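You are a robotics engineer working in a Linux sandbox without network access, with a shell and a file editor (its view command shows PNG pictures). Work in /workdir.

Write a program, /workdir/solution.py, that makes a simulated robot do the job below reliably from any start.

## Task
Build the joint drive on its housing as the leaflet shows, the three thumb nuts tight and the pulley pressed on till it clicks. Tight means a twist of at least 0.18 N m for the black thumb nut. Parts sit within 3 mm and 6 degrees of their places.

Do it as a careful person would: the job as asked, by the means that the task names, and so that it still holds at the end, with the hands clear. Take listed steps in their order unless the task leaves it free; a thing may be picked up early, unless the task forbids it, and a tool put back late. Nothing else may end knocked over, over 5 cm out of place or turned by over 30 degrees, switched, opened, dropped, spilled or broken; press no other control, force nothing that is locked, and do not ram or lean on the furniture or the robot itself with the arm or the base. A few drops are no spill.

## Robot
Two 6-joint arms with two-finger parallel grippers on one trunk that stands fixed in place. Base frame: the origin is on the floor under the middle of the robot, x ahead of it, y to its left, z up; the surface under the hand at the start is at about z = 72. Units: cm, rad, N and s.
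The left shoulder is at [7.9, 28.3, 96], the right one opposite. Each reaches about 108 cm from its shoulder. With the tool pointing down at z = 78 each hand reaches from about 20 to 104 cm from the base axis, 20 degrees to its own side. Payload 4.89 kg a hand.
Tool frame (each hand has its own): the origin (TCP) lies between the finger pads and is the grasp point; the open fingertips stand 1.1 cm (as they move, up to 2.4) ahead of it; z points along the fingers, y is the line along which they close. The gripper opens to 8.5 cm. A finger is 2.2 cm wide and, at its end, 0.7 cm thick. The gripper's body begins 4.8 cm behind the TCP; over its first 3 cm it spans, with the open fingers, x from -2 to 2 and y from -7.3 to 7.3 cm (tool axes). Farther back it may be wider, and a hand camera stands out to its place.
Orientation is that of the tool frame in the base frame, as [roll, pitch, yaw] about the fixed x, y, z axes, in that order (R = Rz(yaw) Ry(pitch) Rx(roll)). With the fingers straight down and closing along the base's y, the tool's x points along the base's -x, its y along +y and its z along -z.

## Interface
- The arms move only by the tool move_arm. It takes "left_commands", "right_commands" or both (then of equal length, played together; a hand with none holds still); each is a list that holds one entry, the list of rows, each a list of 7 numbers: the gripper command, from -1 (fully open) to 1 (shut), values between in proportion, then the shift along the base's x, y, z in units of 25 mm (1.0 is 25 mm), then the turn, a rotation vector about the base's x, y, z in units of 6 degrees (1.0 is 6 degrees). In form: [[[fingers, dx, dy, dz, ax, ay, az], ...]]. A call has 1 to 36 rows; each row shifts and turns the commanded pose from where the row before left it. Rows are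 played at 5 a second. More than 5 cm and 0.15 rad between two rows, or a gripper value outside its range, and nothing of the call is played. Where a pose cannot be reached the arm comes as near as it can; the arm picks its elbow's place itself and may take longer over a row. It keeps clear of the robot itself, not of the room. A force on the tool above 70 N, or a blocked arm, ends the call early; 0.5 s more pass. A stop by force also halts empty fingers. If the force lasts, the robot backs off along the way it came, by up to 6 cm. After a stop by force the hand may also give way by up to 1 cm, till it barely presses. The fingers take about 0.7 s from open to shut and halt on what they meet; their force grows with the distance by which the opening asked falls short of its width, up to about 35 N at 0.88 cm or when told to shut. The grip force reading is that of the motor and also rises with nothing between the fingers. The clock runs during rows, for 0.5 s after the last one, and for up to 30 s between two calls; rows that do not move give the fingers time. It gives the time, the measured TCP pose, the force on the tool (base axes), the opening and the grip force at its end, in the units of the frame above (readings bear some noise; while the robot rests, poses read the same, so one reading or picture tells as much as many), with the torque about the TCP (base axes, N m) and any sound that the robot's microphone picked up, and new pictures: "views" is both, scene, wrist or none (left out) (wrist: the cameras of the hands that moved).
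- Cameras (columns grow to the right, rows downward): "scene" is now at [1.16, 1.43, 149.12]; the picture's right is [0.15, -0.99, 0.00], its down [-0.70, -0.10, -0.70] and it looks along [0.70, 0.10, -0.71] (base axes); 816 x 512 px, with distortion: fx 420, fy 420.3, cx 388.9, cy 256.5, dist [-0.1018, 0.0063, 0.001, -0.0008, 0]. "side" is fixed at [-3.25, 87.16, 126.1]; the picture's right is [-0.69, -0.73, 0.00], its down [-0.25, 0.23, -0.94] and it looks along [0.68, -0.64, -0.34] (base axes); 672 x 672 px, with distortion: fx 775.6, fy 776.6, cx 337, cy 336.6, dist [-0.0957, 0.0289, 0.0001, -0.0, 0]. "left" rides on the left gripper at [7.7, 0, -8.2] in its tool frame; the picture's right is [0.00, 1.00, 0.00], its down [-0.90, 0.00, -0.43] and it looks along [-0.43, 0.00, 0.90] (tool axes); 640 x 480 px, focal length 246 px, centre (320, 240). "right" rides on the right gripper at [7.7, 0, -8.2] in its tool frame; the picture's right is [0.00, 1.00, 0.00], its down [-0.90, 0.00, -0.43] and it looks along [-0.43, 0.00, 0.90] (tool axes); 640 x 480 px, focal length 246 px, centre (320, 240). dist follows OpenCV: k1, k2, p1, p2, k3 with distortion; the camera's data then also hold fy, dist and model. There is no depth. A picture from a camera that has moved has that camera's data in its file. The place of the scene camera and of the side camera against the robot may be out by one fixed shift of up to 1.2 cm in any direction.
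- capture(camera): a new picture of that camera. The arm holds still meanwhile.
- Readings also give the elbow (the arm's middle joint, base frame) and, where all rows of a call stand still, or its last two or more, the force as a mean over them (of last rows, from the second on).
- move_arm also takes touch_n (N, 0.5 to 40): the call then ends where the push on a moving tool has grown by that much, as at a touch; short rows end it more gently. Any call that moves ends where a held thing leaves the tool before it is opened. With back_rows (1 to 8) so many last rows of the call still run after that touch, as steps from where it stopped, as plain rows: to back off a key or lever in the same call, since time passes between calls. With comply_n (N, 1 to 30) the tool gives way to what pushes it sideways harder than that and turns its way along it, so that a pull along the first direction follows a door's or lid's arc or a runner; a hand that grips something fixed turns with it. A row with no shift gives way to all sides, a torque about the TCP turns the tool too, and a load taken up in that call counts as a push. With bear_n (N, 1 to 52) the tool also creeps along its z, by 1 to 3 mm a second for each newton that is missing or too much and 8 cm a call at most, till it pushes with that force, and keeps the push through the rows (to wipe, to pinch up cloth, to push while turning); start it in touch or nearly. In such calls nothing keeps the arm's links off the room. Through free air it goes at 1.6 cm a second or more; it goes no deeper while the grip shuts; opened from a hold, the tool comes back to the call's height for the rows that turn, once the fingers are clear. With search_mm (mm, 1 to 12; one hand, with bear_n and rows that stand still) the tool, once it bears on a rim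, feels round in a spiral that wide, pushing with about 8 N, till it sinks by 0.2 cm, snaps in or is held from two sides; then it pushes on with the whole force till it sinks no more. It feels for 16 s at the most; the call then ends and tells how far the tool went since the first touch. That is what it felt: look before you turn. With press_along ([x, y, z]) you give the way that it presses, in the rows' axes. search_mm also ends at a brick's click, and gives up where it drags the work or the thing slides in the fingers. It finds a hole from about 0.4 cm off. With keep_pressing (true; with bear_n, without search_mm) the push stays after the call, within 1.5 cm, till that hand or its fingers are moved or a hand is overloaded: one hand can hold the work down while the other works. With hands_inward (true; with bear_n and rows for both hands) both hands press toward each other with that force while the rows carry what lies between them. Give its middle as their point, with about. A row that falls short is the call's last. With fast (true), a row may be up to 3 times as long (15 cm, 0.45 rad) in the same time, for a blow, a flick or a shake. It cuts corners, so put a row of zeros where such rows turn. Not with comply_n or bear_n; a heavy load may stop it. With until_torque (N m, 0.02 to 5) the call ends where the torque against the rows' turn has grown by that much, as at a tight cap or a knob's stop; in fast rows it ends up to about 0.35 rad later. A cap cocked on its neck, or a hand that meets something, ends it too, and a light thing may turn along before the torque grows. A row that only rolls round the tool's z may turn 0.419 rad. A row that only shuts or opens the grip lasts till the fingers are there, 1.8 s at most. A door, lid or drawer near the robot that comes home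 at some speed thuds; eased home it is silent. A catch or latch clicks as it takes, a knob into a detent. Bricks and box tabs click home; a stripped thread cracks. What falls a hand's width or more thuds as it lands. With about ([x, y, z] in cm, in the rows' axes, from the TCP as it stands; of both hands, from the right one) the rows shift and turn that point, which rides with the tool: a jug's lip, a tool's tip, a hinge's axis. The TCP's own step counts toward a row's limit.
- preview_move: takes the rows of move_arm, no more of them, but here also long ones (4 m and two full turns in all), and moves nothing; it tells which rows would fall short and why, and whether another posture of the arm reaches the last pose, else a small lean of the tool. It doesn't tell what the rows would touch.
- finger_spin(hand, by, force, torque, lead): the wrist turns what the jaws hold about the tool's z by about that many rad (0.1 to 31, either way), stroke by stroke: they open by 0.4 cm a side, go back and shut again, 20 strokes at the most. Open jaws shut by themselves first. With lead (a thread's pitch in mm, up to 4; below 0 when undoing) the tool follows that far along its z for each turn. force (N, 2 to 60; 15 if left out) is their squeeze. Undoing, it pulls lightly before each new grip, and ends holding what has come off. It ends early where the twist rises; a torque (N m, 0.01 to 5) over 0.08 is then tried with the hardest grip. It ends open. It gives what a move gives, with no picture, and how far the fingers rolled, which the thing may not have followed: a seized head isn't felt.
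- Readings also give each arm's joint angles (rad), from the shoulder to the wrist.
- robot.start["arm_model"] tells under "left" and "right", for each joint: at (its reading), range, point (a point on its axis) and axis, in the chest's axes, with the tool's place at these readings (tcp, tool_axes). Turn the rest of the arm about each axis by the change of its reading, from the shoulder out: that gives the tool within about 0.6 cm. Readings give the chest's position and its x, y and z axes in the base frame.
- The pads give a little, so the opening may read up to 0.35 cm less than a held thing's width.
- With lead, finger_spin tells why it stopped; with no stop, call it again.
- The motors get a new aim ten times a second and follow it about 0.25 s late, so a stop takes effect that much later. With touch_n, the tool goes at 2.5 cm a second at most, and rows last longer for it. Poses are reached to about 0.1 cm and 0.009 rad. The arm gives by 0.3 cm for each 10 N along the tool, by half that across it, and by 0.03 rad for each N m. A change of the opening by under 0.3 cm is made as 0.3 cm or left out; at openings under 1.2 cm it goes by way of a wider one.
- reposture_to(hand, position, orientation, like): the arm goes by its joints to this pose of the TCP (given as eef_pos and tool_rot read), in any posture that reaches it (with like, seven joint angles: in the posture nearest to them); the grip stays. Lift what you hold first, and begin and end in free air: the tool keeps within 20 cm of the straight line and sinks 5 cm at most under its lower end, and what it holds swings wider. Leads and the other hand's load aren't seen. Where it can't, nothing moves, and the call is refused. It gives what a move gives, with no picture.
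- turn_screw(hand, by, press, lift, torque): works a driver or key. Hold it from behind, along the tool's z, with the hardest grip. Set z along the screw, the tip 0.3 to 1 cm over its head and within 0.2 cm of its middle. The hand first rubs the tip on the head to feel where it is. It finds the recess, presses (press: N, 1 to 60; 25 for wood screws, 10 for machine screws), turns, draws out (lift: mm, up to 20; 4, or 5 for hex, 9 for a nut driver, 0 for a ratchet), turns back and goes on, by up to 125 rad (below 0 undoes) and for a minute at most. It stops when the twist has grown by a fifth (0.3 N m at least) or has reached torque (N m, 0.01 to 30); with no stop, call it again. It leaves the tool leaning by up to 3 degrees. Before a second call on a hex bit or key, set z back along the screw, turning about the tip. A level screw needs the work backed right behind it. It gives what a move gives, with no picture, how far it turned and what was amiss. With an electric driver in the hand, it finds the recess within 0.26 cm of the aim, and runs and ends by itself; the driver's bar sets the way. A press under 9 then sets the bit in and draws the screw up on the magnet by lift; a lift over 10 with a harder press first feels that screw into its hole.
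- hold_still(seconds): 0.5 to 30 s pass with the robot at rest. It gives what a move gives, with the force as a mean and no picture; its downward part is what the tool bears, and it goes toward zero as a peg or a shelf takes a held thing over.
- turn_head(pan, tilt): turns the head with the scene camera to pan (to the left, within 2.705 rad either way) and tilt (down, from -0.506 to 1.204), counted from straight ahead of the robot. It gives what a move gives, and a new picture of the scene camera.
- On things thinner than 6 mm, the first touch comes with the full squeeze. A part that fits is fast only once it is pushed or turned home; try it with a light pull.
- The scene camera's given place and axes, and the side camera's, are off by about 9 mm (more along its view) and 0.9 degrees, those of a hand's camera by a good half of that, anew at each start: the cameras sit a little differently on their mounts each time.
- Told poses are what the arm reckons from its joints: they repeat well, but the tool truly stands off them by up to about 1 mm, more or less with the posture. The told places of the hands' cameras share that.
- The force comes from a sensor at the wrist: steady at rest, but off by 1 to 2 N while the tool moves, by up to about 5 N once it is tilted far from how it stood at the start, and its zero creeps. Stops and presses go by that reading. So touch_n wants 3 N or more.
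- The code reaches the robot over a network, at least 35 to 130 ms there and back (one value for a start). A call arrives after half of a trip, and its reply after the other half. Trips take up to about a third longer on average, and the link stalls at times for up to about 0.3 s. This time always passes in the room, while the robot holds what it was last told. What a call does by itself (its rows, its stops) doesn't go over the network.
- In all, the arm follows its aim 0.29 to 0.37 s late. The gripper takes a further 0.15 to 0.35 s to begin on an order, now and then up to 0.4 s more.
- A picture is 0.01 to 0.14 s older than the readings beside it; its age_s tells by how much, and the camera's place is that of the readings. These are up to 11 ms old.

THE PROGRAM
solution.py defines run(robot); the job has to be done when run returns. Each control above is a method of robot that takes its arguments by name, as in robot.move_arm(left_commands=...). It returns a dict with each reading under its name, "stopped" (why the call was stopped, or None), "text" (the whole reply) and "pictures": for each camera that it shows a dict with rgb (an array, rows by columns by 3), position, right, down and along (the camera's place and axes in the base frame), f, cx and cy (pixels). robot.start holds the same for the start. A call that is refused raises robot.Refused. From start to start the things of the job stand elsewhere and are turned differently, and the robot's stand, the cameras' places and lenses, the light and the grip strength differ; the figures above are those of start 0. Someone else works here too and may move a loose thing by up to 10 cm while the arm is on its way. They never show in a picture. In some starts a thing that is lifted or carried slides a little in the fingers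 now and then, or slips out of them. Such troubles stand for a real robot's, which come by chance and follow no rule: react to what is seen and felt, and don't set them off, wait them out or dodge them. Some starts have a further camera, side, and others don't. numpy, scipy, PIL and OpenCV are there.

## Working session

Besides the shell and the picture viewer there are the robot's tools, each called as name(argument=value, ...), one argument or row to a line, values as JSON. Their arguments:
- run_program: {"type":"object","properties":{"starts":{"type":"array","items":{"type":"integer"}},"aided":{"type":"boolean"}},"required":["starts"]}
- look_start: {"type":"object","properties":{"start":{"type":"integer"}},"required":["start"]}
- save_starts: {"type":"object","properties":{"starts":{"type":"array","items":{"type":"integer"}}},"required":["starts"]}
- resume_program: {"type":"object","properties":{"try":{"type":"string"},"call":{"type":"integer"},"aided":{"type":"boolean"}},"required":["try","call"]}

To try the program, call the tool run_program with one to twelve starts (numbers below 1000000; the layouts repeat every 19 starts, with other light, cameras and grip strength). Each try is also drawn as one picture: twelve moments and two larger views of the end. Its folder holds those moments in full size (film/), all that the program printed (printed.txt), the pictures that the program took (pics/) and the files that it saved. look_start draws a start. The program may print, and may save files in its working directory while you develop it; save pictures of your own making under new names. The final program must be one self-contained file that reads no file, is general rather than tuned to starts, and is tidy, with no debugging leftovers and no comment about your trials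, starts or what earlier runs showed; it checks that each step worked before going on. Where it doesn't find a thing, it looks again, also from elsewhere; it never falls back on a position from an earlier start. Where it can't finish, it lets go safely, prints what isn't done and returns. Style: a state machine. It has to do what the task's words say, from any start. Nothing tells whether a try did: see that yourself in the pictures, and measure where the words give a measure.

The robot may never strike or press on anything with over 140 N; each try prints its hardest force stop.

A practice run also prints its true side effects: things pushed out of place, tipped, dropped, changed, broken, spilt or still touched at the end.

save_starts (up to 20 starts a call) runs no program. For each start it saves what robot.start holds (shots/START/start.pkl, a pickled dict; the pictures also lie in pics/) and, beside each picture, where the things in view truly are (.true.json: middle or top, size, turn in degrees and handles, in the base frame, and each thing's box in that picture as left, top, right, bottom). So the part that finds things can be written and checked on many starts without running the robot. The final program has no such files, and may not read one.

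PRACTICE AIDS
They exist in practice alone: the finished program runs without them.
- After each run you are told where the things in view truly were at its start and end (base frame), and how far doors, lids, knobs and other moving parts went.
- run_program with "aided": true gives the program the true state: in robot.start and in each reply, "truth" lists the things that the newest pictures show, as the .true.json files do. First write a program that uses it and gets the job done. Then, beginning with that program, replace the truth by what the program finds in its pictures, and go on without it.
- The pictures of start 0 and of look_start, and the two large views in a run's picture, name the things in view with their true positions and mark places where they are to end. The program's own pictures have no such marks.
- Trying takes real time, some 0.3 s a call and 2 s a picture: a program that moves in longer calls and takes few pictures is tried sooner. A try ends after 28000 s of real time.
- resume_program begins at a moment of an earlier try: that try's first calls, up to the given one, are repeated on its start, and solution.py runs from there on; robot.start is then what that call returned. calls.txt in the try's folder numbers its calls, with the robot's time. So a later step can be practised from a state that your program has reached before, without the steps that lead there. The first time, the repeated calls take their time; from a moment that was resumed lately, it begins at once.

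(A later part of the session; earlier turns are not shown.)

```bash
cd /workdir && cat src/30_vision.py src/35_bench.py
```

```text
# ---------------------------------------------------------------- fitting shapes to pictures

CAMERA_MOUNT = frame((7.68, 0, -8.22), (0, -0.4443, 0)) @ frame(turn=(0, 0, TAU / 4))
OPPONENT = np.array([[1 / 3, 1, -0.5], [1 / 3, -1, -0.5], [1 / 3, 0, 1]], np.float32)
ANY_SCALE = np.array([0.6, 2.0, 1.3], np.float32)

Thing = namedtuple("Thing", "shape pose")
Fit = namedtuple("Fit", "pose score")


def columns_of(things):
    """The columns of upright things, in the base frame."""
    return np.concatenate([np.zeros((0, 5))] + [
        np.c_[apply(pose, shape.columns[:, :3] * [1, 1, 0])[:, :2], shape.columns[:, 2:] + [0, pose[2, 3], pose[2, 3]]]
        for shape, pose in things])


def unhidden(tool, opening, eye, points, columns):
    """Which points neither the fingers nor columns hide from a hand camera."""
    if len(points) == 0:
        return np.zeros(0, bool)
    corners = np.vstack([points, eye])[:, :2]
    reach = columns[:, 2:3] + 0.1
    near = ((columns[:, :2] + reach > corners.min(0)) & (columns[:, :2] - reach < corners.max(0))).all(1)
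    to_tool = inv(tool)
    return ~(hits_boxes(finger_boxes(opening), apply(to_tool, eye), apply(to_tool, points))
             | hits_columns(columns[near], eye, points, 0, 0.985, 0.1))


def wood_colour(rgb):
    pixels = rgb[::4, ::4].reshape(-1, 3)
    warmth = (pixels[:, 0] - pixels[:, 2]) / (pixels.sum(1) + 1)
    wooden = pixels[(warmth > 0.09) & (warmth < 0.3) & (pixels.sum(1) > 250)]
    return np.median(wooden if len(wooden) else pixels + 1, 0)


def pick_out(image, pixels):
    """An image's values at pixels, which come as rows of (column, row) pairs."""
    return cv2.remap(image, pixels.astype(np.float32), None, cv2.INTER_LINEAR)


class View:
    """A hand camera's picture, balanced on the bench's wood, with the poses of the tool and of the camera."""

    def __init__(self, picture, opening, correction):
        rgb = picture["rgb"].astype(np.float32)
        self.balanced = cv2.GaussianBlur(rgb, (0, 0), 0.6) / wood_colour(rgb)
        self.colours = self.balanced @ OPPONENT
        self.focal, self.centre = picture["f"], np.array([picture["cx"], picture["cy"]])
        self.told = np.eye(4)
        axes = np.c_[picture["right"], picture["down"], picture["along"]]
        self.told[:3, :3], self.told[:3, 3] = Rotation.from_matrix(axes).as_matrix(), picture["position"]
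        self.tool = self.told @ inv(CAMERA_MOUNT)
        self.opening = opening
        self.correct(correction)

    def correct(self, correction):
        self.camera = self.told @ correction
        self.eye = self.camera[:3, 3]

    def project(self, points):
        local = (points - self.eye) @ self.camera[:3, :3]
        return self.centre + self.focal * local[..., :2] / np.maximum(local[..., 2:], 0.1)

    def shows(self, points, others=()):
        """Which points are in the picture and hidden neither by the fingers nor by other things."""
        pixels = self.project(points)
        inside = ((pixels > 4) & (pixels < np.array(self.colours.shape[1::-1]) - 5)).all(1)
        return inside & unhidden(self.tool, self.opening, self.eye, points, columns_of(others))

    def edges(self, shape, pose, others=()):
        """A shape's visible edge samples: points in its own frame, their pixels, outward normals and tints."""
        points, along, outward, tints = shape.edges(apply(inv(pose), self.eye))
        seen = self.shows(apply(pose, points), others)
        points, along, outward, tints = points[seen], along[seen], outward[seen], tints[seen]
        pixels, ahead, out = (self.project(apply(pose, points + 0.02 * way)) for way in (0, along, outward))
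        normals = unit(ahead - pixels)[:, ::-1] * [1, -1]
        return points, pixels, normals * np.sign((normals * (out - pixels)).sum(1))[:, None], tints

    def match(self, shape, pose, others, span):
        """Finds each edge sample in the picture within span pixels: points, found pixels, normals, weights."""
        points, pixels, normals, tints = self.edges(shape, pose, others)
        if len(points) == 0:
            return points, pixels, normals, np.zeros(0)
        steps = np.arange(-span - 1.5, span + 1.51, 0.25)
        profile = pick_out(self.colours, pixels[:, None] + steps[:, None] * normals[:, None])
        fall = contrast(-4 * ndimage.gaussian_filter1d(profile, 2.0, axis=1, order=1), tints)
        best = 6 + (fall * np.exp(-0.5 * (steps / span) ** 2))[:, 6:-6].argmax(1)
        rows = np.arange(len(points))
        for _ in range(3):
            before, peak, after = (fall[rows, best + k] for k in (-1, 0, 1))
            best += np.sign(after - before).astype(int) * (np.maximum(after, before) > peak)
        before, peak, after = (fall[rows, best + k] for k in (-1, 0, 1))
        between = np.clip(0.5 * (before - after) / np.minimum(before - 2 * peak + after, -1e-9), -0.5, 0.5)
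        found = pixels + (steps[best] + 0.25 * between)[:, None] * normals
        return points, found, normals, np.clip((peak / (profile[rows, best, 0] + 0.3) - 0.012) / 0.04, 0, 1)


def contrast(difference, tints):
    """How well colour differences (inside less outside; samples by places by 3) agree with the samples' tints."""
    tinted = (difference * tints[:, None]).sum(-1)
    return np.where(tints.any(1)[:, None], tinted, np.linalg.norm(difference * ANY_SCALE, axis=-1))


def refine(views, shape, pose, spread, others=(), spans=(5, 3, 2, 1.5)):
    """Fits a shape to the edges in views; spread is how far it may differ in shift and in turn (base axes)."""
    spread = np.array(spread, float) * [1, 1, 1, 1, 1, bool(shape.symmetry) or tilt_of(pose) > 1]
    free = np.flatnonzero(spread)
    start, change = pose, np.zeros(6)

    def moved(by):
        result = frame(turn=by[3:]) @ start
        result[:3, 3] = start[:3, 3] + by[:3]
        return result

    def errors(by):
        placed = moved(by)
        return np.concatenate([((view.project(apply(placed, points)) - found) * normals).sum(1)
                               for view, (points, found, normals, _) in zip(views, matches)])

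    for span in spans:
        matches = [view.match(shape, moved(change), others, span) for view in views]
        strength = np.concatenate([match[3] for match in matches])
        if len(strength) < 8:
            return Fit(start, 0.0)
        for _ in range(5):
            error = errors(change)
            slope = np.stack([(errors(change + 1e-4 * np.eye(6)[k]) - error) / 1e-4 for k in free], 1)
            weight = strength / (1 + (error / (0.3 * span)) ** 2)
            prior = 1 / spread[free] ** 2
            change[free] -= np.linalg.solve(slope.T @ (weight[:, None] * slope) + np.diag(prior),
                                            slope.T @ (weight * error) + prior * change[free])
    return Fit(moved(change), float(np.mean(strength * (np.abs(errors(change)) < 0.9))))


def sweep(view, shape, pose, reach, others=(), period=0.0):
    """The pose within reach of a guess, turned by up to a period, where a shape's edges show the most contrast."""
    step = max(1.6 * np.linalg.norm(pose[:3, 3] - view.eye) / view.focal, reach / 30)
    count = int(np.clip(period * shape.radius / (3 * step), 4, 60)) if period else 1
    best, best_pose = -np.inf, pose
    grid = np.arange(-round(reach / step), round(reach / step) + 1) * step
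    shifts = np.stack([*np.meshgrid(grid, grid), np.zeros((len(grid),) * 2)], -1).reshape(-1, 3)
    for yaw in np.arange(count) * period / count:
        turned = turned_by(pose, yaw)
        points, _, normals, tints = view.edges(shape, turned, others)
        if len(points) < 8:
            continue
        keep = np.linspace(0, len(points) - 1, min(len(points), 120)).astype(int)
        pixels = view.project(apply(turned, points[keep])[:, None] + shifts)
        inside, outside = (pick_out(view.colours, pixels + side * normals[keep, None]) for side in (-1.5, 1.5))
        agreement = np.tanh(contrast(inside - outside, tints[keep]) / (inside[..., 0] + 0.3) / 0.15).mean(0)
        if agreement.max() > best:
            best, best_pose = agreement.max(), frame(shifts[agreement.argmax()]) @ turned
    return best_pose


def fit_uncalibrated(view, pose, any_yaw):
    """Fits the housing near a pose, allowing for a camera's unknown offset. Its posts and holes repeat in turns."""
    shape = SHAPES["housing"]
    spread = (2, 2, 1, 0.02, 0.02, 0.3)
    fit = refine([view], shape, sweep(view, shape, pose, 2.5, period=TAU * any_yaw), spread)
    if any_yaw:
        fit = max((refine([view], shape, turned_by(fit.pose, yaw), spread, spans=(3, 1.5)) for yaw in turns(21)),
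                  key=lambda fit: fit.score)
    return fit


def calibrate(views, poses):
    """The camera's offset on its mount and the housing's pose, from views and the housing's fit in each."""
    housing = SHAPES["housing"]
    matches = [view.match(housing, pose, (), 1.5) for view, pose in zip(views, poses)]

    def errors(values):
        pose, correction = upright(*values[6:]), frame(values[:3], values[3:6])
        result = [values[:3] / 1.5, values[3:6] / 0.03]
        for view, (points, found, normals, strength) in zip(views, matches):
            view.correct(correction)
            result.append(((view.project(apply(pose, points)) - found) * normals).sum(1) * strength)
        return np.concatenate(result)

    best = least_squares(errors, np.r_[np.zeros(6), poses[0][:3, 3], yaw_of(poses[0])], loss="soft_l1", f_scale=0.3).x
    return frame(best[:3], best[3:6]), upright(*best[6:]), float(np.median(np.abs(errors(best))))


# ---------------------------------------------------------------- finding things on the bench

# Which pixels have a hue, by their lightness, redness and blueness against the wood.
HUES = {
    "wood": lambda light, red, blue: (abs(red) < 0.09) & (blue > -0.25) & (blue < 0.14) & (light > 0.4),
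    "dark": lambda light, red, blue: (light < 0.62) & (blue > 0.06) & (blue < 0.6) & (abs(red) < 0.25),
    "white": lambda light, red, blue: (light > 0.72) & (blue > 0.2) & (blue < 0.7) & (abs(red) < 0.25),
    "teal": lambda light, red, blue: (red < -0.45) & (blue < 1.0),
    "blue": lambda light, red, blue: blue > 0.9,
    "orange": lambda light, red, blue: (red > 0.4) & (red < 0.95) & (blue < -0.55),
    "red": lambda light, red, blue: red > 0.95,
    "brass": lambda light, red, blue: (red < 0.35) & (blue < -0.36),
}

# For each shape: a patch (hue, height, radius) that marks it, the least share of that patch which must have the
# hue, and the least score of its outline.
Looks = namedtuple("Looks", "hue height radius share score")
LOOKS = {
    "housing": Looks("dark", PLATE, 4.6, 0.55, 0.5),
    "cover": Looks("white", 0.8, 2.6, 0.3, 0.55),
    "disc": Looks("orange", 1.0, 3.3, 0.3, 0.45),
    "flange": Looks("blue", 0.7, 3.2, 0.3, 0.45),
    "pulley": Looks("red", 1.2, 1.7, 0.35, 0.3),
    "nut": Looks("dark", 1.6, 1.1, 0.4, 0.45),
    "cam": Looks("brass", 0.8, 0.9, 0.4, 0.3),
    "bearing": Looks("odd", 0.9, 1.5, 0.45, 0.25),
    "pin": Looks("odd", 2.3, 0.3, 0.4, 0.55),
    "lying pin": Looks("odd", 0.5, 0.5, 0.35, 0.45),
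}
CELL = 0.2


def hue_map(view, hue, level):
    """How much each pixel has a hue, from 0 to 1; odd pixels are those that the wood's grain doesn't explain."""
    if hue != "odd":
        light, red, blue = cv2.split(view.colours)
        return HUES[hue](light, red / (light + 0.15), blue / (light + 0.15)).astype(np.float32)
    scale = view.focal / (view.eye[2] - level)
    wood, logs = hue_map(view, "wood", level), np.log(view.balanced + 0.1)
    around = cv2.GaussianBlur(np.dstack([logs * wood[..., None], wood]), (0, 0), 1.2 * scale)
    rest = cv2.GaussianBlur(logs, (0, 0), 0.15 * scale) - around[..., :3] / (around[..., 3:] + 1e-3)
    grain = rest[cv2.erode(wood, np.ones((9, 9))) > 0][::7]
    if len(grain) < 100:
        return np.ones_like(wood)
    for _ in range(3):
        whiten = inv(np.linalg.cholesky(np.cov(grain.T) + 1e-6 * np.eye(3))).T
        grain = grain[np.linalg.norm(grain @ whiten, axis=1) < 3.5]
    return np.clip((np.linalg.norm(rest @ whiten, axis=2) - 4) / 5, 0, 1).astype(np.float32)


class Chart:
    """Views of a stretch of the bench, laid over each other on a grid. What is known gets masked out of them."""

    def __init__(self, views, level, low, high):
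        self.views, self.level, self.hue_maps = views, level, {}
        self.cells = np.stack(np.meshgrid(*(np.arange(a, b, CELL) for a, b in zip(low, high)), indexing="ij"), -1)
        self.masks = [np.ones(view.colours.shape[:2], np.float32) for view in views]
        for view, mask in zip(views, self.masks):
            for box in finger_boxes(view.opening) + [[-0.1], [0.1]]:
                self.blot(mask, view.project(apply(view.tool, list(itertools.product(*box.T)))))

    @staticmethod
    def blot(mask, pixels):
        cv2.fillConvexPoly(mask, cv2.convexHull(np.clip(pixels, -9000, 9000).round().astype(np.int32)), 0)

    def hide(self, thing, margin=0.35):
        rims = thing.shape.rims
        middles = rims.mean(1, keepdims=True)
        rims = apply(thing.pose, rims + margin * unit((rims - middles) * [1, 1, 0]))
        for view, mask in zip(self.views, self.masks):
            for pixels in view.project(rims):
                self.blot(mask, pixels)

    def hide_hue(self, hue):
        """Masks out what has a hue, and what that encloses."""
        for view, mask in zip(self.views, self.masks):
            patches = ndimage.binary_opening(hue_map(view, hue, self.level), iterations=2)
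            mask[ndimage.binary_dilation(ndimage.binary_fill_holes(patches), iterations=4)] = 0

    def layers(self, hue, height):
        """For each view, the hue at a height over each cell, and how much the view counts there."""
        if hue not in self.hue_maps:
            self.hue_maps[hue] = [hue_map(view, hue, self.level) for view in self.views]
        points = np.dstack([self.cells, np.full(self.cells.shape[:2], self.level + height)])
        values, weights = [], []
        for view, mask, image in zip(self.views, self.masks, self.hue_maps[hue]):
            pixels = view.project(points)
            values.append(pick_out(image, pixels))
            weights.append(pick_out(mask, pixels) * (1e3 / ((points - view.eye) ** 2).sum(-1)))
        return np.array(values), np.array(weights)

    def mean(self, hue, height, doubt=1e-6):
        """The hue over all views; doubt lowers it where few views count."""
        values, weights = self.layers(hue, height)
        return (values * weights).sum(0) / (weights.sum(0) + doubt)

    def spots(self, looks, allowed):
        """The places where a patch has a kind's hue, the likeliest first. An odd patch must also stand alone."""
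        hue = self.mean(looks.hue, looks.height, 0.3)
        patch = round_patch(looks.radius)
        shares = cv2.filter2D(hue, -1, patch / patch.sum())
        if looks.hue == "odd":
            ring = round_patch(looks.radius + 1.4) - np.pad(round_patch(looks.radius + 0.8), 3)
            shares -= cv2.filter2D(hue, -1, ring / ring.sum())
        ranks = cv2.GaussianBlur(shares, (0, 0), 0.2 / CELL) * (shares > looks.share) * allowed
        while ranks.max() > 0:
            spot = self.cells[np.unravel_index(ranks.argmax(), ranks.shape)]
            ranks[np.linalg.norm(self.cells - spot, axis=-1) < 1.5 * looks.radius + 1] = 0
            yield spot

    def showing(self, point):
        """The views that show a point, the nearest first."""
        views = [view for view, mask in zip(self.views, self.masks)
                 if pick_out(mask, view.project(point)[None, None]) > 0.5]
        return sorted(views, key=lambda view: np.linalg.norm(view.eye - point))


def round_patch(radius):
    return cv2.getStructuringElement(cv2.MORPH_ELLIPSE, (2 * int(radius / CELL + 0.6) + 1,) * 2)


def largest_region(mask, deep, wide):
    """The largest piece of a mask once its holes are filled and all that is smaller than a rectangle is gone."""
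    rectangle = np.ones((round(deep / CELL) | 1, round(wide / CELL) | 1))
    labels, _ = ndimage.label(cv2.morphologyEx(ndimage.binary_fill_holes(mask).astype(np.uint8), cv2.MORPH_OPEN, rectangle))
    return labels == 1 + np.bincount(labels.ravel(), minlength=2)[1:].argmax()


def fixture(level, cells, radius, tops):
    """A thing that is no part of the drive, as columns on cells of the bench."""
    return Thing(Shape("fixture", [], np.column_stack(np.broadcast_arrays(*cells.T, radius, 0.0, tops))), upright(0, 0, level))


class Bench:
    """What stands on the bench, as far as pictures have shown it."""

    def __init__(self):
        self.level = TABLE_GUESS
        self.outline = None
        self.leaflet = None
        self.rack = None
        self.housing = None
        self.built = []
        self.loose = []

    def mounted(self):
        return [Thing(shape, self.housing @ seat) for shape, seat in self.built]

    def things(self, without=None):
        things = [thing for thing in (self.leaflet, self.rack) if thing] + self.loose + self.mounted()
        if self.housing is not None:
            things.append(Thing(SHAPES["housing"], self.housing))
        return [thing for thing in things if without is None or thing.pose is not without.pose]

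    def replace(self, old, new):
        """Notes that a thing now stands elsewhere, or, without a new one, that it's no longer loose."""
        if new is not None and new.shape.kind == "housing":
            self.housing = new.pose
        else:
            self.loose = [thing for thing in self.loose if thing is not old] + ([new] if new else [])

    def missing(self, kind):
        """How many things of a kind haven't been found."""
        return COUNTS.get(kind, 1) - sum(thing.shape.kind == kind for thing in self.things())

    def open_places(self, kind):
        """The places on the housing that still wait for a part of a kind."""
        taken = [seat[:2, 3] for shape, seat in self.built if shape.kind == kind]
        return [place for place in PLACES[kind] if all(np.linalg.norm(place[:2] - spot) > 1 for spot in taken)]

    def inset(self, points):
        """How far points lie inside the bench's outline."""
        return -(np.asarray(points) @ self.outline[:, :2].T + self.outline[:, 2]).max(-1)

    def room(self, points, without=None):
        """How far points of the bench's top lie from the nearest thing."""
        columns = columns_of(self.things(without))
        return (np.linalg.norm(np.asarray(points)[..., None, :] - columns[:, :2], axis=-1) - columns[:, 2]).min(-1, initial=99)

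    def map_fixtures(self, chart):
        """Finds the bench's outline, the leaflet, which leans back from its foot, and the flat pin rack."""
        wood = chart.mean("wood", 0)
        self.outline = ConvexHull(chart.cells[largest_region(wood - chart.mean("odd", 0) > 0.6, 3, 3)]).equations
        on_bench = self.inset(chart.cells) > 0
        paper = largest_region((wood < 0.15) & (chart.layers("wood", 0)[1].sum(0) > 0) & on_bench, 3, 18)
        rack = largest_region((chart.mean("teal", 1.0) > 0.5) & on_bench & ~paper, 3, 3)
        self.leaflet = self.rack = None
        if paper.any():
            rows = np.flatnonzero(paper.any(0))
            x, y = chart.cells[paper.argmax(0)[rows], rows].T
            front = x < np.median(x) + 4
            slope, offset, *_ = theilslopes(x[front], y[front])
            back, across = (grid.ravel() for grid in np.meshgrid(
                np.arange(1.0, 13, 1.5), np.linspace(y[front].min(), y[front].max(), 30)))
            self.leaflet = fixture(self.level, np.c_[offset + slope * across + back, across], 1.2, 2.3 * back + 1)
        if rack.any():
            corners = cv2.boxPoints(cv2.minAreaRect(chart.cells[rack].astype(np.float32)))
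            inner = corners + 0.7 * unit(corners.mean(0) - corners)
            cells = np.linspace(np.linspace(inner[0], inner[1], 9), np.linspace(inner[3], inner[2], 9), 9)
            self.rack = fixture(self.level, cells.reshape(-1, 2), 0.7, 1.1)

    def chart(self, views):
        chart = Chart(views, self.level, (40, -64), (120, 64))
        self.map_fixtures(chart)
        return chart

    def spot_housing(self, views):
        """Finds the housing roughly, in views from cameras that aren't calibrated yet."""
        chart = self.chart(views)
        for spot in chart.spots(LOOKS["housing"], self.inset(chart.cells) > 4):
            for view in chart.showing(np.r_[spot, self.level + PLATE])[:2]:
                fit = fit_uncalibrated(view, upright(*spot, self.level), True)
                if fit.score > LOOKS["housing"].score:
                    return upright(*fit.pose[:2, 3], self.level, yaw_of(fit.pose))
        return None

    def follow_housing(self, views, extra=()):
        """Fits the housing near its last known pose, and farther off if it isn't there. Tells whether it was found."""
        holes = [k for k, hole in enumerate(PLACES["pin"]) if any(hole is place for place in self.open_places("pin"))]
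        shape = make_housing(holes)

        def fit_at(pose):
            for spans in ((5, 3), (2, 1.5)):
                others = [Thing(part, pose @ seat) for part, seat in self.built] + list(extra)
                pose, score = refine(views, shape, pose, (1, 1, 0.05, 0, 0, 0.2), others, spans)
            return Fit(pose, score)

        known = upright(*self.housing[:2, 3], self.level, yaw_of(self.housing))
        for reach in (0, 2, 12):
            fit = fit_at(sweep(views[0], shape, turned_by(known, -TAU / 6), reach, extra, TAU / 3) if reach else known)
            if reach and not self.built:
                fit = max((fit_at(turned_by(fit.pose, yaw)) for yaw in turns(3)), key=lambda fit: fit.score)
            DEBUG.append(("housing", reach, fit.pose, fit.score))
            if fit.score > 0.55:
                self.housing = fit.pose
                return True
        return False

    def recognise(self, views):
        """Finds all that stands on the bench anew, from views that cover it."""
        chart = self.chart(views)
        self.loose = []
        if self.housing is not None and not self.follow_housing(chart.showing(self.housing[:3, 3] + [0, 0, PLATE])[:3]):
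            self.housing = self.housing if self.built else None
        chart.hide_hue("teal")
        for thing in self.things(self.rack):
            chart.hide(thing, 1.3 if thing is self.leaflet else 0.35)
        for name, looks in LOOKS.items():
            shape = SHAPES[name]
            for fit in self.candidates(chart, shape) if self.missing(shape.kind) else ():
                if self.missing(shape.kind) and self.room(fit.pose[:2, 3], self.rack) > 0.9 * looks.radius:
                    self.replace(None, Thing(shape, fit.pose))
                    chart.hide(Thing(shape, fit.pose))

    def candidates(self, chart, shape):
        """Fits of a shape at the free spots that have its hue, the best first."""
        looks, fits = LOOKS[shape.name], []
        for spot in chart.spots(looks, self.inset(chart.cells) > 1):
            views = chart.showing(np.r_[spot, self.level + looks.height])[:3]
            if len(views) > 1 and self.room(spot, self.rack) > 0.8 * looks.radius + 0.5:
                fits.append(self.locate(Thing(shape, upright(*spot, self.level)), views))
                DEBUG.append((shape.name, spot, *fits[-1]))
            sure = sum(fit.score > looks.score + 0.15 for fit in fits)
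            if sure >= self.missing(shape.kind) or len(fits) >= 20:
                break
        return sorted((fit for fit in fits if fit.score > looks.score), key=lambda fit: -fit.score)

    def locate(self, thing, views):
        """Fits a thing that stands on the bench near its supposed place, however it is turned."""
        shape, others = thing.shape, self.things(thing)
        pose = sweep(views[0], shape, thing.pose, 0.5 + 0.25 * shape.radius, others, shape.symmetry)
        return refine(views, shape, pose, (1, 1, 0, 0, 0, 0.3), others, spans=(3, 2, 1.5))

    def still_there(self, view, thing):
        """Whether a view leaves no doubt that a thing stands where it did."""
        others = self.things(thing)
        if view.shows(apply(thing.pose, thing.shape.rims.reshape(-1, 3)), others).mean() < 0.9:
            return True
        fit = refine([view], thing.shape, thing.pose, (0.3, 0.3, 0, 0, 0, 0.1), others, spans=(4, 2, 1.5))
        DEBUG.append(("still " + thing.shape.name, thing.pose[:2, 3], fit.pose, fit.score))
        return fit.score > 0.2


DEBUG = []
```

```bash
cd /workdir && cat src/40_arm.py src/50_plan.py
```

```text
# ---------------------------------------------------------------- the arms

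WIDE_OPEN = 8.5
WRIST_RANGE = 2.9
ROW_SHIFT, ROW_TURN = 2.5, math.radians(6)


class Arm:
    """One arm with its gripper and camera. It keeps track of the commanded pose, since rows are relative."""

    def __init__(self, robot, name):
        self.robot, self.name, self.reading = robot, name, robot.start
        model = robot.start["arm_model"][name]
        joints, tcp = np.array(model["point"]), np.array(model["tcp"])
        self.base = joints[0] + robot.start["chest position"]
        self.side_step = (tcp - joints[0]) @ model["axis"][1]
        self.span = sum(np.linalg.norm(np.cross(joints[b] - joints[a], model["axis"][1])) for a, b in ((1, 3), (3, 4)))
        self.wrist_link = abs((tcp - joints[5]) @ model["axis"][5])
        self.tool_length = abs((tcp - joints[5]) @ model["axis"][6])
        self.aim = self.pose
        self.asked_opening = WIDE_OPEN
        self.correction = np.eye(4)
        self.side = math.copysign(1, self.base[1])
        self.parking = np.array([46, 55 * self.side, 100, 0, 0])

    def read(self, key):
        return np.array(self.reading[f"{self.name}_{key}"], float)

    @property
    def pose(self):
        return frame(self.read("eef_pos"), Rotation.from_euler("xyz", self.read("tool_rot")).as_rotvec())

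    @property
    def stance(self):
        return stance_of(self.aim)

    @property
    def opening(self):
        return float(self.read("opening"))

    def posture(self, stance):
        """The arm's heading, the reach it has to spare and the wrist's roll at a stance."""
        tool = tool_frame(stance)
        wrist = tool[:3, 3] - self.tool_length * tool[:3, 2] - self.base
        out = max(math.hypot(wrist[0], wrist[1]), abs(self.side_step))
        heading = math.atan2(wrist[1], wrist[0]) - math.asin(self.side_step / out)
        link = unit(np.cross(tool[:3, 2], [-math.sin(heading), math.cos(heading), 0]))
        elbow_span = math.sqrt(max(0.0, ((wrist - self.wrist_link * link) ** 2).sum() - self.side_step ** 2))
        return heading, self.span - elbow_span, math.atan2(link @ tool[:3, 1], -link @ tool[:3, 0])

    def reaches(self, stance, spare=0.7):
        """Whether the arm can take a stance, well clear of the other hand at its parking place."""
        heading, left_over, roll = self.posture(stance)
        return (spare < left_over < 52 and max(abs(roll), abs(wrap(stance[3] - heading))) < WRIST_RANGE
                and np.linalg.norm(stance[:2] - self.parking[:2] * [1, -1]) > 25)

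    def unwound(self, stance):
        """The stance with its yaw counted the way round that the wrist can turn."""
        heading = self.posture(stance)[0]
        return np.array([*stance[:3], heading + wrap(stance[3] - heading), stance[4]])

    def call(self, control, **arguments):
        self.reading = getattr(self.robot, control)(**arguments)
        return self.reading

    def move(self, *stances, opening=None, step=4.5, rest=0, **options):
        """Goes through stances in rows of at most step cm, then rests for some rows. Tells why it stopped, if so."""
        if opening is not None:
            self.asked_opening = min(opening, WIDE_OPEN)
        path, here = [], self.unwound(self.stance)
        for there in map(self.unwound, stances):
            leg = there - here
            count = max(1, math.ceil(max(np.linalg.norm(leg[:3]) / step, np.linalg.norm(leg[3:]) / 0.14)))
            path += [tool_frame(here + leg * k / count) for k in range(1, count + 1)]
            here = there
        path += [path[-1] if path else self.aim] * rest
        for first in range(0, len(path), 36):
            stopped = self.play(path[first:first + 36], options)
            if stopped:
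                return stopped
        return None

    def play(self, poses, options):
        poses = [self.aim] + poses
        fingers = 1 - 2 * self.asked_opening / WIDE_OPEN
        rows = [[fingers, *(b[:3, 3] - a[:3, 3]) / ROW_SHIFT,
                 *Rotation.from_matrix(b[:3, :3] @ a[:3, :3].T).as_rotvec() / ROW_TURN] for a, b in zip(poses, poses[1:])]
        reply = self.call("move_arm", **{f"{self.name}_commands": [np.array(rows).tolist()]}, **options)
        stopped = reply["stopped"] or ("out of reach" if "out of reach" in reply["text"] else None)
        self.aim = poses[-1]
        if stopped and "as far along as the tool got" in stopped:
            self.aim = self.nearest_on(poses)
        elif stopped or "bear_n" in options:
            self.aim = self.pose
        elif np.linalg.norm(self.read("contact_force")) < 2.5:
            gap = self.pose[:3, 3] - self.aim[:3, 3]
            twist = Rotation.from_matrix(self.pose[:3, :3] @ self.aim[:3, :3].T).as_rotvec()
            share = 1.0 if np.linalg.norm(gap) > 0.25 else 0.2
            position = self.aim[:3, 3] + share * gap
            self.aim = frame(turn=share * twist) @ self.aim
            self.aim[:3, 3] = position
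        return stopped

    def nearest_on(self, poses):
        """The pose on a played path where the tool has come to rest."""
        here, best = self.pose, None
        for a, b in zip(poses, poses[1:]):
            shift, twist = b[:3, 3] - a[:3, 3], Rotation.from_matrix(b[:3, :3] @ a[:3, :3].T).as_rotvec()
            gap = np.r_[here[:3, 3] - a[:3, 3], Rotation.from_matrix(here[:3, :3] @ a[:3, :3].T).as_rotvec()]
            leg = np.r_[shift, twist]
            share = np.clip(gap @ leg / max(leg @ leg, 1e-9), 0, 1)
            miss = np.linalg.norm(gap - share * leg)
            if best is None or miss < best[0]:
                pose = frame(turn=share * twist) @ a
                pose[:3, 3] = a[:3, 3] + share * shift
                best = miss, pose
        return best[1]

    def shifted(self, dx=0.0, dy=0.0, dz=0.0):
        return self.stance + [dx, dy, dz, 0, 0]

    def set_fingers(self, opening):
        """Opens or shuts the fingers and waits till they are there."""
        return self.move(opening=opening, rest=1)

    def look(self):
        picture = self.robot.capture(camera=self.name)["pictures"][self.name]
        return View(picture, self.opening, self.correction)




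# ---------------------------------------------------------------- planning

# How a shape is held: across which width, with the fingertips how far above its foot, at which yaws against its own,
# and how far ahead of its middle the fingers may close.
Grip = namedtuple("Grip", "width height yaws offsets")
GRIPS = {
    "housing": Grip(0.8, 5.7, turns(4), (0,)),
    "cam": Grip(1.92, 0.2, turns(24), (0,)),
    "bearing": Grip(3.2, 0.2, turns(24), (0,)),
    "pin": Grip(1.0, 1.4, turns(24), (0, 0.3, -0.3, 0.45, -0.45)),
    "lying pin": Grip(1.0, 0.15, turns(2), (0.7, -0.7)),
    "disc": Grip(5.4, 1.6, turns(6), (0,)),
    "flange": Grip(2.4, 1.5, turns(24), (0,)),
    "cover": Grip(3.8, 0.75, turns(24), (0,)),
    "nut": Grip(2.4, 0.9, turns(8) + TAU / 16, (0,)),
    "pulley": Grip(3.6, 0.2, turns(24), (0,)),
}
RELEASE = 0.8
HOLDER_TIP = (0.98, 0, 2.26)

Grasp = namedtuple("Grasp", "merit stance opening in_hand")
Placing = namedtuple("Placing", "merit stance target")
Transfer = namedtuple("Transfer", "merit arm grasp direct")
Bracing = namedtuple("Bracing", "merit worker least_yaw most_yaw holder stance")


def best_of(options):
    return max(options, key=lambda option: option.merit, default=None)


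def gripper_balls(opening):
    """Balls (x, y, z, r) that fill the gripper, in the tool frame."""
    half, tip = opening / 2, tip_reach(opening)
    side = [(x, half + 0.33, tip - back, 0.33) for back in (0.33, 1.2, 2.4) for x in np.linspace(-0.75, 0.75, 5)]
    side += [(x, half + 0.75, tip - back, 0.5) for back in (1.2, 2.3, 3.4) for x in (-0.5, 0, 0.5)]
    side += [(0, half + 1.5, tip - 5.7, 1.8), (0, 2.5, -6.8, 2.0), (0, 3.8 + 0.35 * half, -6.8, 2.0)]
    middle = [(0, 0, -6.8, 2.0), (0, 0, -12, 3.8), (0, 0, -18, 4.5), (0, 0, -25, 5.5),
              (-3.3, 0, -10.2, 2.1), (5.0, 0, -11, 2.3), (8.1, 0, -10, 2.3)]
    return np.r_[side, np.array(side) * [1, -1, 1, 1], middle]


def load_balls(shape, in_hand):
    """Balls that stand for a held thing, in the tool frame."""
    x, y, radius, low, _ = shape.columns.T
    return np.c_[apply(in_hand, np.c_[x, y, low + radius]), radius]


def placed(balls, stance):
    return np.c_[apply(tool_frame(stance), balls[:, :3]), balls[:, 3]]


def gaps(balls, columns):
    """The sideways and the upward gap between each ball and each column that is near."""
    columns = columns[np.linalg.norm(columns[:, :2] - balls[0, :2], axis=1) < 32]
    sideways = np.linalg.norm(balls[:, None, :2] - columns[:, :2], axis=-1) - balls[:, 3:] - columns[:, 2]
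    return sideways, (balls[:, 2] - balls[:, 3])[:, None] - columns[:, 4]


def stance_for(target, in_hand):
    """The stance that brings a held thing to a pose."""
    stance = stance_of(target @ inv(in_hand))
    stance[:3] += target[:3, 3] - apply(tool_frame(stance), in_hand[:3, 3])
    return stance


def grasp_stance(thing, yaw, lean=0.0, offset=0.0):
    """The stance in which the fingers close on a thing; when they lean, their lower corners do."""
    grip = GRIPS[thing.shape.name]
    corner = 0.45 * np.clip(lean / 0.35, -1, 1)
    height = grip.height + 0.4 + (0.7 - abs(corner)) * abs(math.sin(lean))
    stance = np.array([0, 0, 0, yaw, lean])
    stance[:3] = (thing.pose[:3, 3] + np.r_[polar(offset, yaw), height]
                  - apply(tool_frame(stance), (corner, 0, tip_reach(grip.width) - 0.4)))
    return stance


def raised(stance, height):
    return stance + [0, 0, height, 0, 0]


class Planner:
    """Chooses arms, stances and routes that keep clear of what stands on the bench."""

    def __init__(self, bench, arms):
        self.bench, self.arms = bench, arms

    def clearance(self, stance, openings, columns):
        """The gripper's least sideways gap at a stance; below zero if it would meet something or the bench."""
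        balls = placed(np.concatenate([gripper_balls(opening) for opening in openings]), stance)
        if (balls[:, 2] - 1.2 * balls[:, 3]).min() < self.bench.level:
            return -1.0
        sideways, upward = gaps(balls, columns)
        return sideways[upward < 0.3 * balls[:, 3:]].min(initial=9.0)

    def safe_height(self, stance, balls, columns, floor):
        """The least height of the TCP at which all balls stay above a floor and above what is near them."""
        balls = placed(balls, stance)
        sideways, upward = gaps(balls, columns)
        over_floor = (balls[:, 2] - balls[:, 3]).min() - self.bench.level - floor
        return stance[2] - min(over_floor, upward[sideways < 1.5].min(initial=99) - 0.9)

    def route(self, arm, goal, balls, columns, floor):
        """Stances that lead up, over whatever is in the way, and down to a goal."""
        start, goal = arm.unwound(arm.stance), arm.unwound(goal)
        leg = goal - start
        count = math.ceil(max(np.linalg.norm(leg[:2]) / 3.5, np.linalg.norm(leg[3:]) / 0.135, 0.1))
        path = np.linspace(start, goal, count + 1)
        needed = np.array([self.safe_height(stance, balls, columns, floor) for stance in path])
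        needed[[0, -1]] = np.maximum(needed[[0, -1]], (start[2], goal[2]))
        apart = np.abs(np.arange(count + 1)[:, None] - np.arange(count + 1))
        path[:, 2] = (needed - 2.8 * np.maximum(apart - 1, 0)).max(1)
        return [*path, goal]

    def viewpoint(self, arm, thing):
        """A stance from which the camera sees a thing from near and from straight above, as far as possible."""
        shape, spot = thing.shape, thing.pose[:3, 3]
        columns, hiding = columns_of(self.bench.things()), columns_of(self.bench.things(thing))
        points, balls = apply(thing.pose, shape.rims[:, 12::3].reshape(-1, 3)), gripper_balls(WIDE_OPEN)
        heading = arm.posture(np.r_[spot, 0, 0])[0]
        options = []
        for turn, ahead, lean in itertools.product(np.linspace(-1.5, 1.5, 7), (7.7, 4, 0, -4, -8, -12), (0, 0.3)):
            stance = np.r_[spot[:2] + polar(ahead, heading + turn), spot[2], heading + turn, lean]
            stance[2] = self.safe_height(stance, balls, columns, spot[2] - self.bench.level + 5.5 + 0.4 * shape.radius)
            if arm.reaches(stance):
                tool = tool_frame(stance)
                eye = apply(tool, CAMERA_MOUNT[:3, 3])
                seen = unhidden(tool, WIDE_OPEN, eye, points, hiding).mean()
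                cost = np.linalg.norm(eye - spot) + np.linalg.norm(eye[:2] - spot[:2]) + 2 * abs(turn)
                options.append(Placing(40 * seen - cost, stance, None))
        return best_of(options)

    def grasps(self, thing, leans):
        """The ways to close the fingers on a thing without meeting anything else."""
        shape, grip = thing.shape, GRIPS[thing.shape.name]
        columns = columns_of(self.bench.things(thing))
        for turn, lean, offset in itertools.product(grip.yaws, leans, grip.offsets):
            stance = grasp_stance(thing, yaw_of(thing.pose) + turn, lean, offset)
            if not any(arm.reaches(stance) for arm in self.arms):
                continue
            pose = thing.pose if shape.symmetry else turned_by(thing.pose, turn)
            for play in (1.8, 1.0):
                clear = self.clearance(stance, (grip.width, grip.width + play), columns)
                if clear > 0.2:
                    merit = min(clear, 1.2) + 0.5 * play - 0.6 * abs(offset) - 2 * abs(lean)
                    for stand in shape.stands:
                        yield Grasp(merit, stance, grip.width + play, inv(tool_frame(stance)) @ pose @ stand)

    def seatings(self, thing, in_hand):
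        """The ways to bring a held part to a free seat on the housing without meeting anything else."""
        kind, width = thing.shape.kind, GRIPS[thing.shape.name].width
        columns = columns_of(self.bench.things(thing))
        keyed = thing.shape.symmetry and kind != "nut"
        yaws = turns(round(TAU / thing.shape.symmetry) if keyed else 28)
        options = []
        for place, yaw in itertools.product(self.bench.open_places(kind), yaws):
            stance = stance_for(self.bench.housing @ upright(*place, yaw), in_hand)
            clear = self.clearance(stance, (width, width + RELEASE), columns)
            if clear > 0:
                options.append(Placing(4 * min(clear, 0.6), stance, upright(*place, yaw)))
        return options

    def for_arm(self, arm, options, from_yaw=None):
        """The options that an arm can reach, marked down for how far its wrist has to turn."""
        for option in options:
            if arm.reaches(option.stance, 0.5) and arm.reaches(raised(option.stance, 4.5), 0.2):
                heading, spare, _ = arm.posture(option.stance)
                yaw = arm.unwound(option.stance)[3]
                turning = 0.15 * abs(yaw - heading) + (0 if from_yaw is None else 0.08 * abs(yaw - from_yaw))
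                yield option._replace(merit=option.merit - turning + 0.15 * min(spare, 3))

    def transfer(self, thing, preferred=None):
        """How to take a thing: straight to its seat if one arm can, else so that it can be set down within reach."""
        options, seatings = [], {}
        if thing.shape.name in PLACES:
            grasps = list(self.grasps(thing, (0,)))
            for arm in self.arms:
                for grasp in self.for_arm(arm, grasps):
                    key = tuple(grasp.in_hand.round(2).ravel())
                    if key not in seatings:
                        seatings[key] = self.seatings(thing, grasp.in_hand)
                    if (arm, key) not in seatings:
                        seatings[arm, key] = best_of(self.for_arm(arm, seatings[key]))
                    if seatings[arm, key]:
                        merit = grasp.merit + seatings[arm, key].merit + 0.6 * (arm is preferred)
                        options.append(Transfer(merit, arm, grasp, True))
        if not options:
            lying = thing.shape.name != thing.shape.kind
            grasps = list(self.grasps(thing, (-0.96, -0.79, 0.61) if lying else np.arange(0, 0.8, 0.125)))
            grasps = [grasp for grasp in grasps if -1 < stance_for(np.eye(4), grasp.in_hand)[4] < 0.8]
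            for arm in self.arms:
                for grasp in sorted(self.for_arm(arm, grasps), key=lambda grasp: -grasp.merit)[:6]:
                    if self.staging(arm, thing, grasp.in_hand):
                        options.append(Transfer(grasp.merit + 0.6 * (arm is preferred), arm, grasp, False))
                        break
        return best_of(options)

    def workable(self, spots, limit=90.1):
        """Whether a housing at these spots has its middle in reach of both arms and each stud in reach of one."""
        bases = np.array([arm.base[:2] for arm in self.arms])
        middles = np.linalg.norm(spots[..., None, :] - bases, axis=-1)
        studs = np.linalg.norm((spots[..., None, :] + polar(POST_RING, turns(12)))[..., None, :] - bases, axis=-1)
        return (middles.max(-1) < limit + 1.5) & (studs.min(-1).max(-1) < limit) & (middles.min(-1) > 58)

    def staging(self, arm, thing, in_hand):
        """Where to stand a held thing on the bench so that both arms can get at it."""
        shape, bench = SHAPES[thing.shape.kind], self.bench
        spots = np.mgrid[50:88:1.5, -30:30.1:1.5].reshape(2, -1).T
        spots = spots[self.workable(spots, 87) & (bench.inset(spots) > shape.radius + 5)]
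        room = bench.room(spots, thing) - shape.radius
        merits = np.minimum(room, 4.5) - 0.06 * np.linalg.norm(spots - thing.pose[:2, 3], axis=1)
        if shape.kind != "housing":
            merits -= 0.4 * np.maximum(14 + shape.radius - np.linalg.norm(spots - bench.housing[:2, 3], axis=1), 0)
        columns, width = columns_of(bench.things(thing)), GRIPS[thing.shape.name].width
        for k in [k for k in np.argsort(-merits) if room[k] > 0.8][:12]:
            options = []
            for yaw in turns(16):
                target = upright(*spots[k], bench.level, yaw)
                stance = stance_for(target, in_hand)
                clear = self.clearance(stance, (width, width + RELEASE), columns)
                if clear > 0.4:
                    options.append(Placing(min(clear, 1.5), stance, target))
            choice = best_of(self.for_arm(arm, options))
            if choice:
                return choice
        return None

    def bracing(self, nut):
        """How one hand holds the drive down by another nut, and through which yaws the other can turn this one."""
        others = [thing for thing in self.bench.mounted() if thing.shape.kind == "nut"
                  and np.linalg.norm(thing.pose[:2, 3] - nut.pose[:2, 3]) > 1]
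        columns, options = columns_of(self.bench.things()), []
        for (worker, holder), other, swing in itertools.product(
                (self.arms, self.arms[::-1]), others, np.radians(np.arange(30, 121, 15))):
            stance = np.array([0, 0, 0, -holder.side * swing, TAU / 8])
            stance[:3] = apply(other.pose, (0, 0, other.shape.height)) - apply(tool_frame(stance), HOLDER_TIP)
            if not holder.reaches(stance) or not holder.reaches(raised(stance, 4)):
                continue
            if self.clearance(raised(stance, 0.5), (0,), columns) < 0.3:
                continue
            holding = placed(gripper_balls(0), stance)
            heading = worker.posture(grasp_stance(nut, 0.0))[0]
            yaws, spaces = heading + np.linspace(-2.7, 2.7, 28), []
            for yaw in yaws:
                turning = placed(gripper_balls(3.5), grasp_stance(nut, yaw))
                apart = np.linalg.norm(turning[:, None, :3] - holding[:, :3], axis=-1) - turning[:, 3:] - holding[:, 3]
                spaces.append(apart.min() if worker.reaches(grasp_stance(nut, yaw), 0.4) else -1)
            for first in range(len(yaws) - 16):
                space = min(spaces[first:first + 17])
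                if space > 1.5:
                    merit = min(space, 5) - 1.5 * abs(swing - 1.3) - 0.2 * abs(yaws[first + 8] - heading)
                    options.append(Bracing(merit, worker, yaws[first], yaws[first + 16], holder, stance))
        return best_of(options)
```

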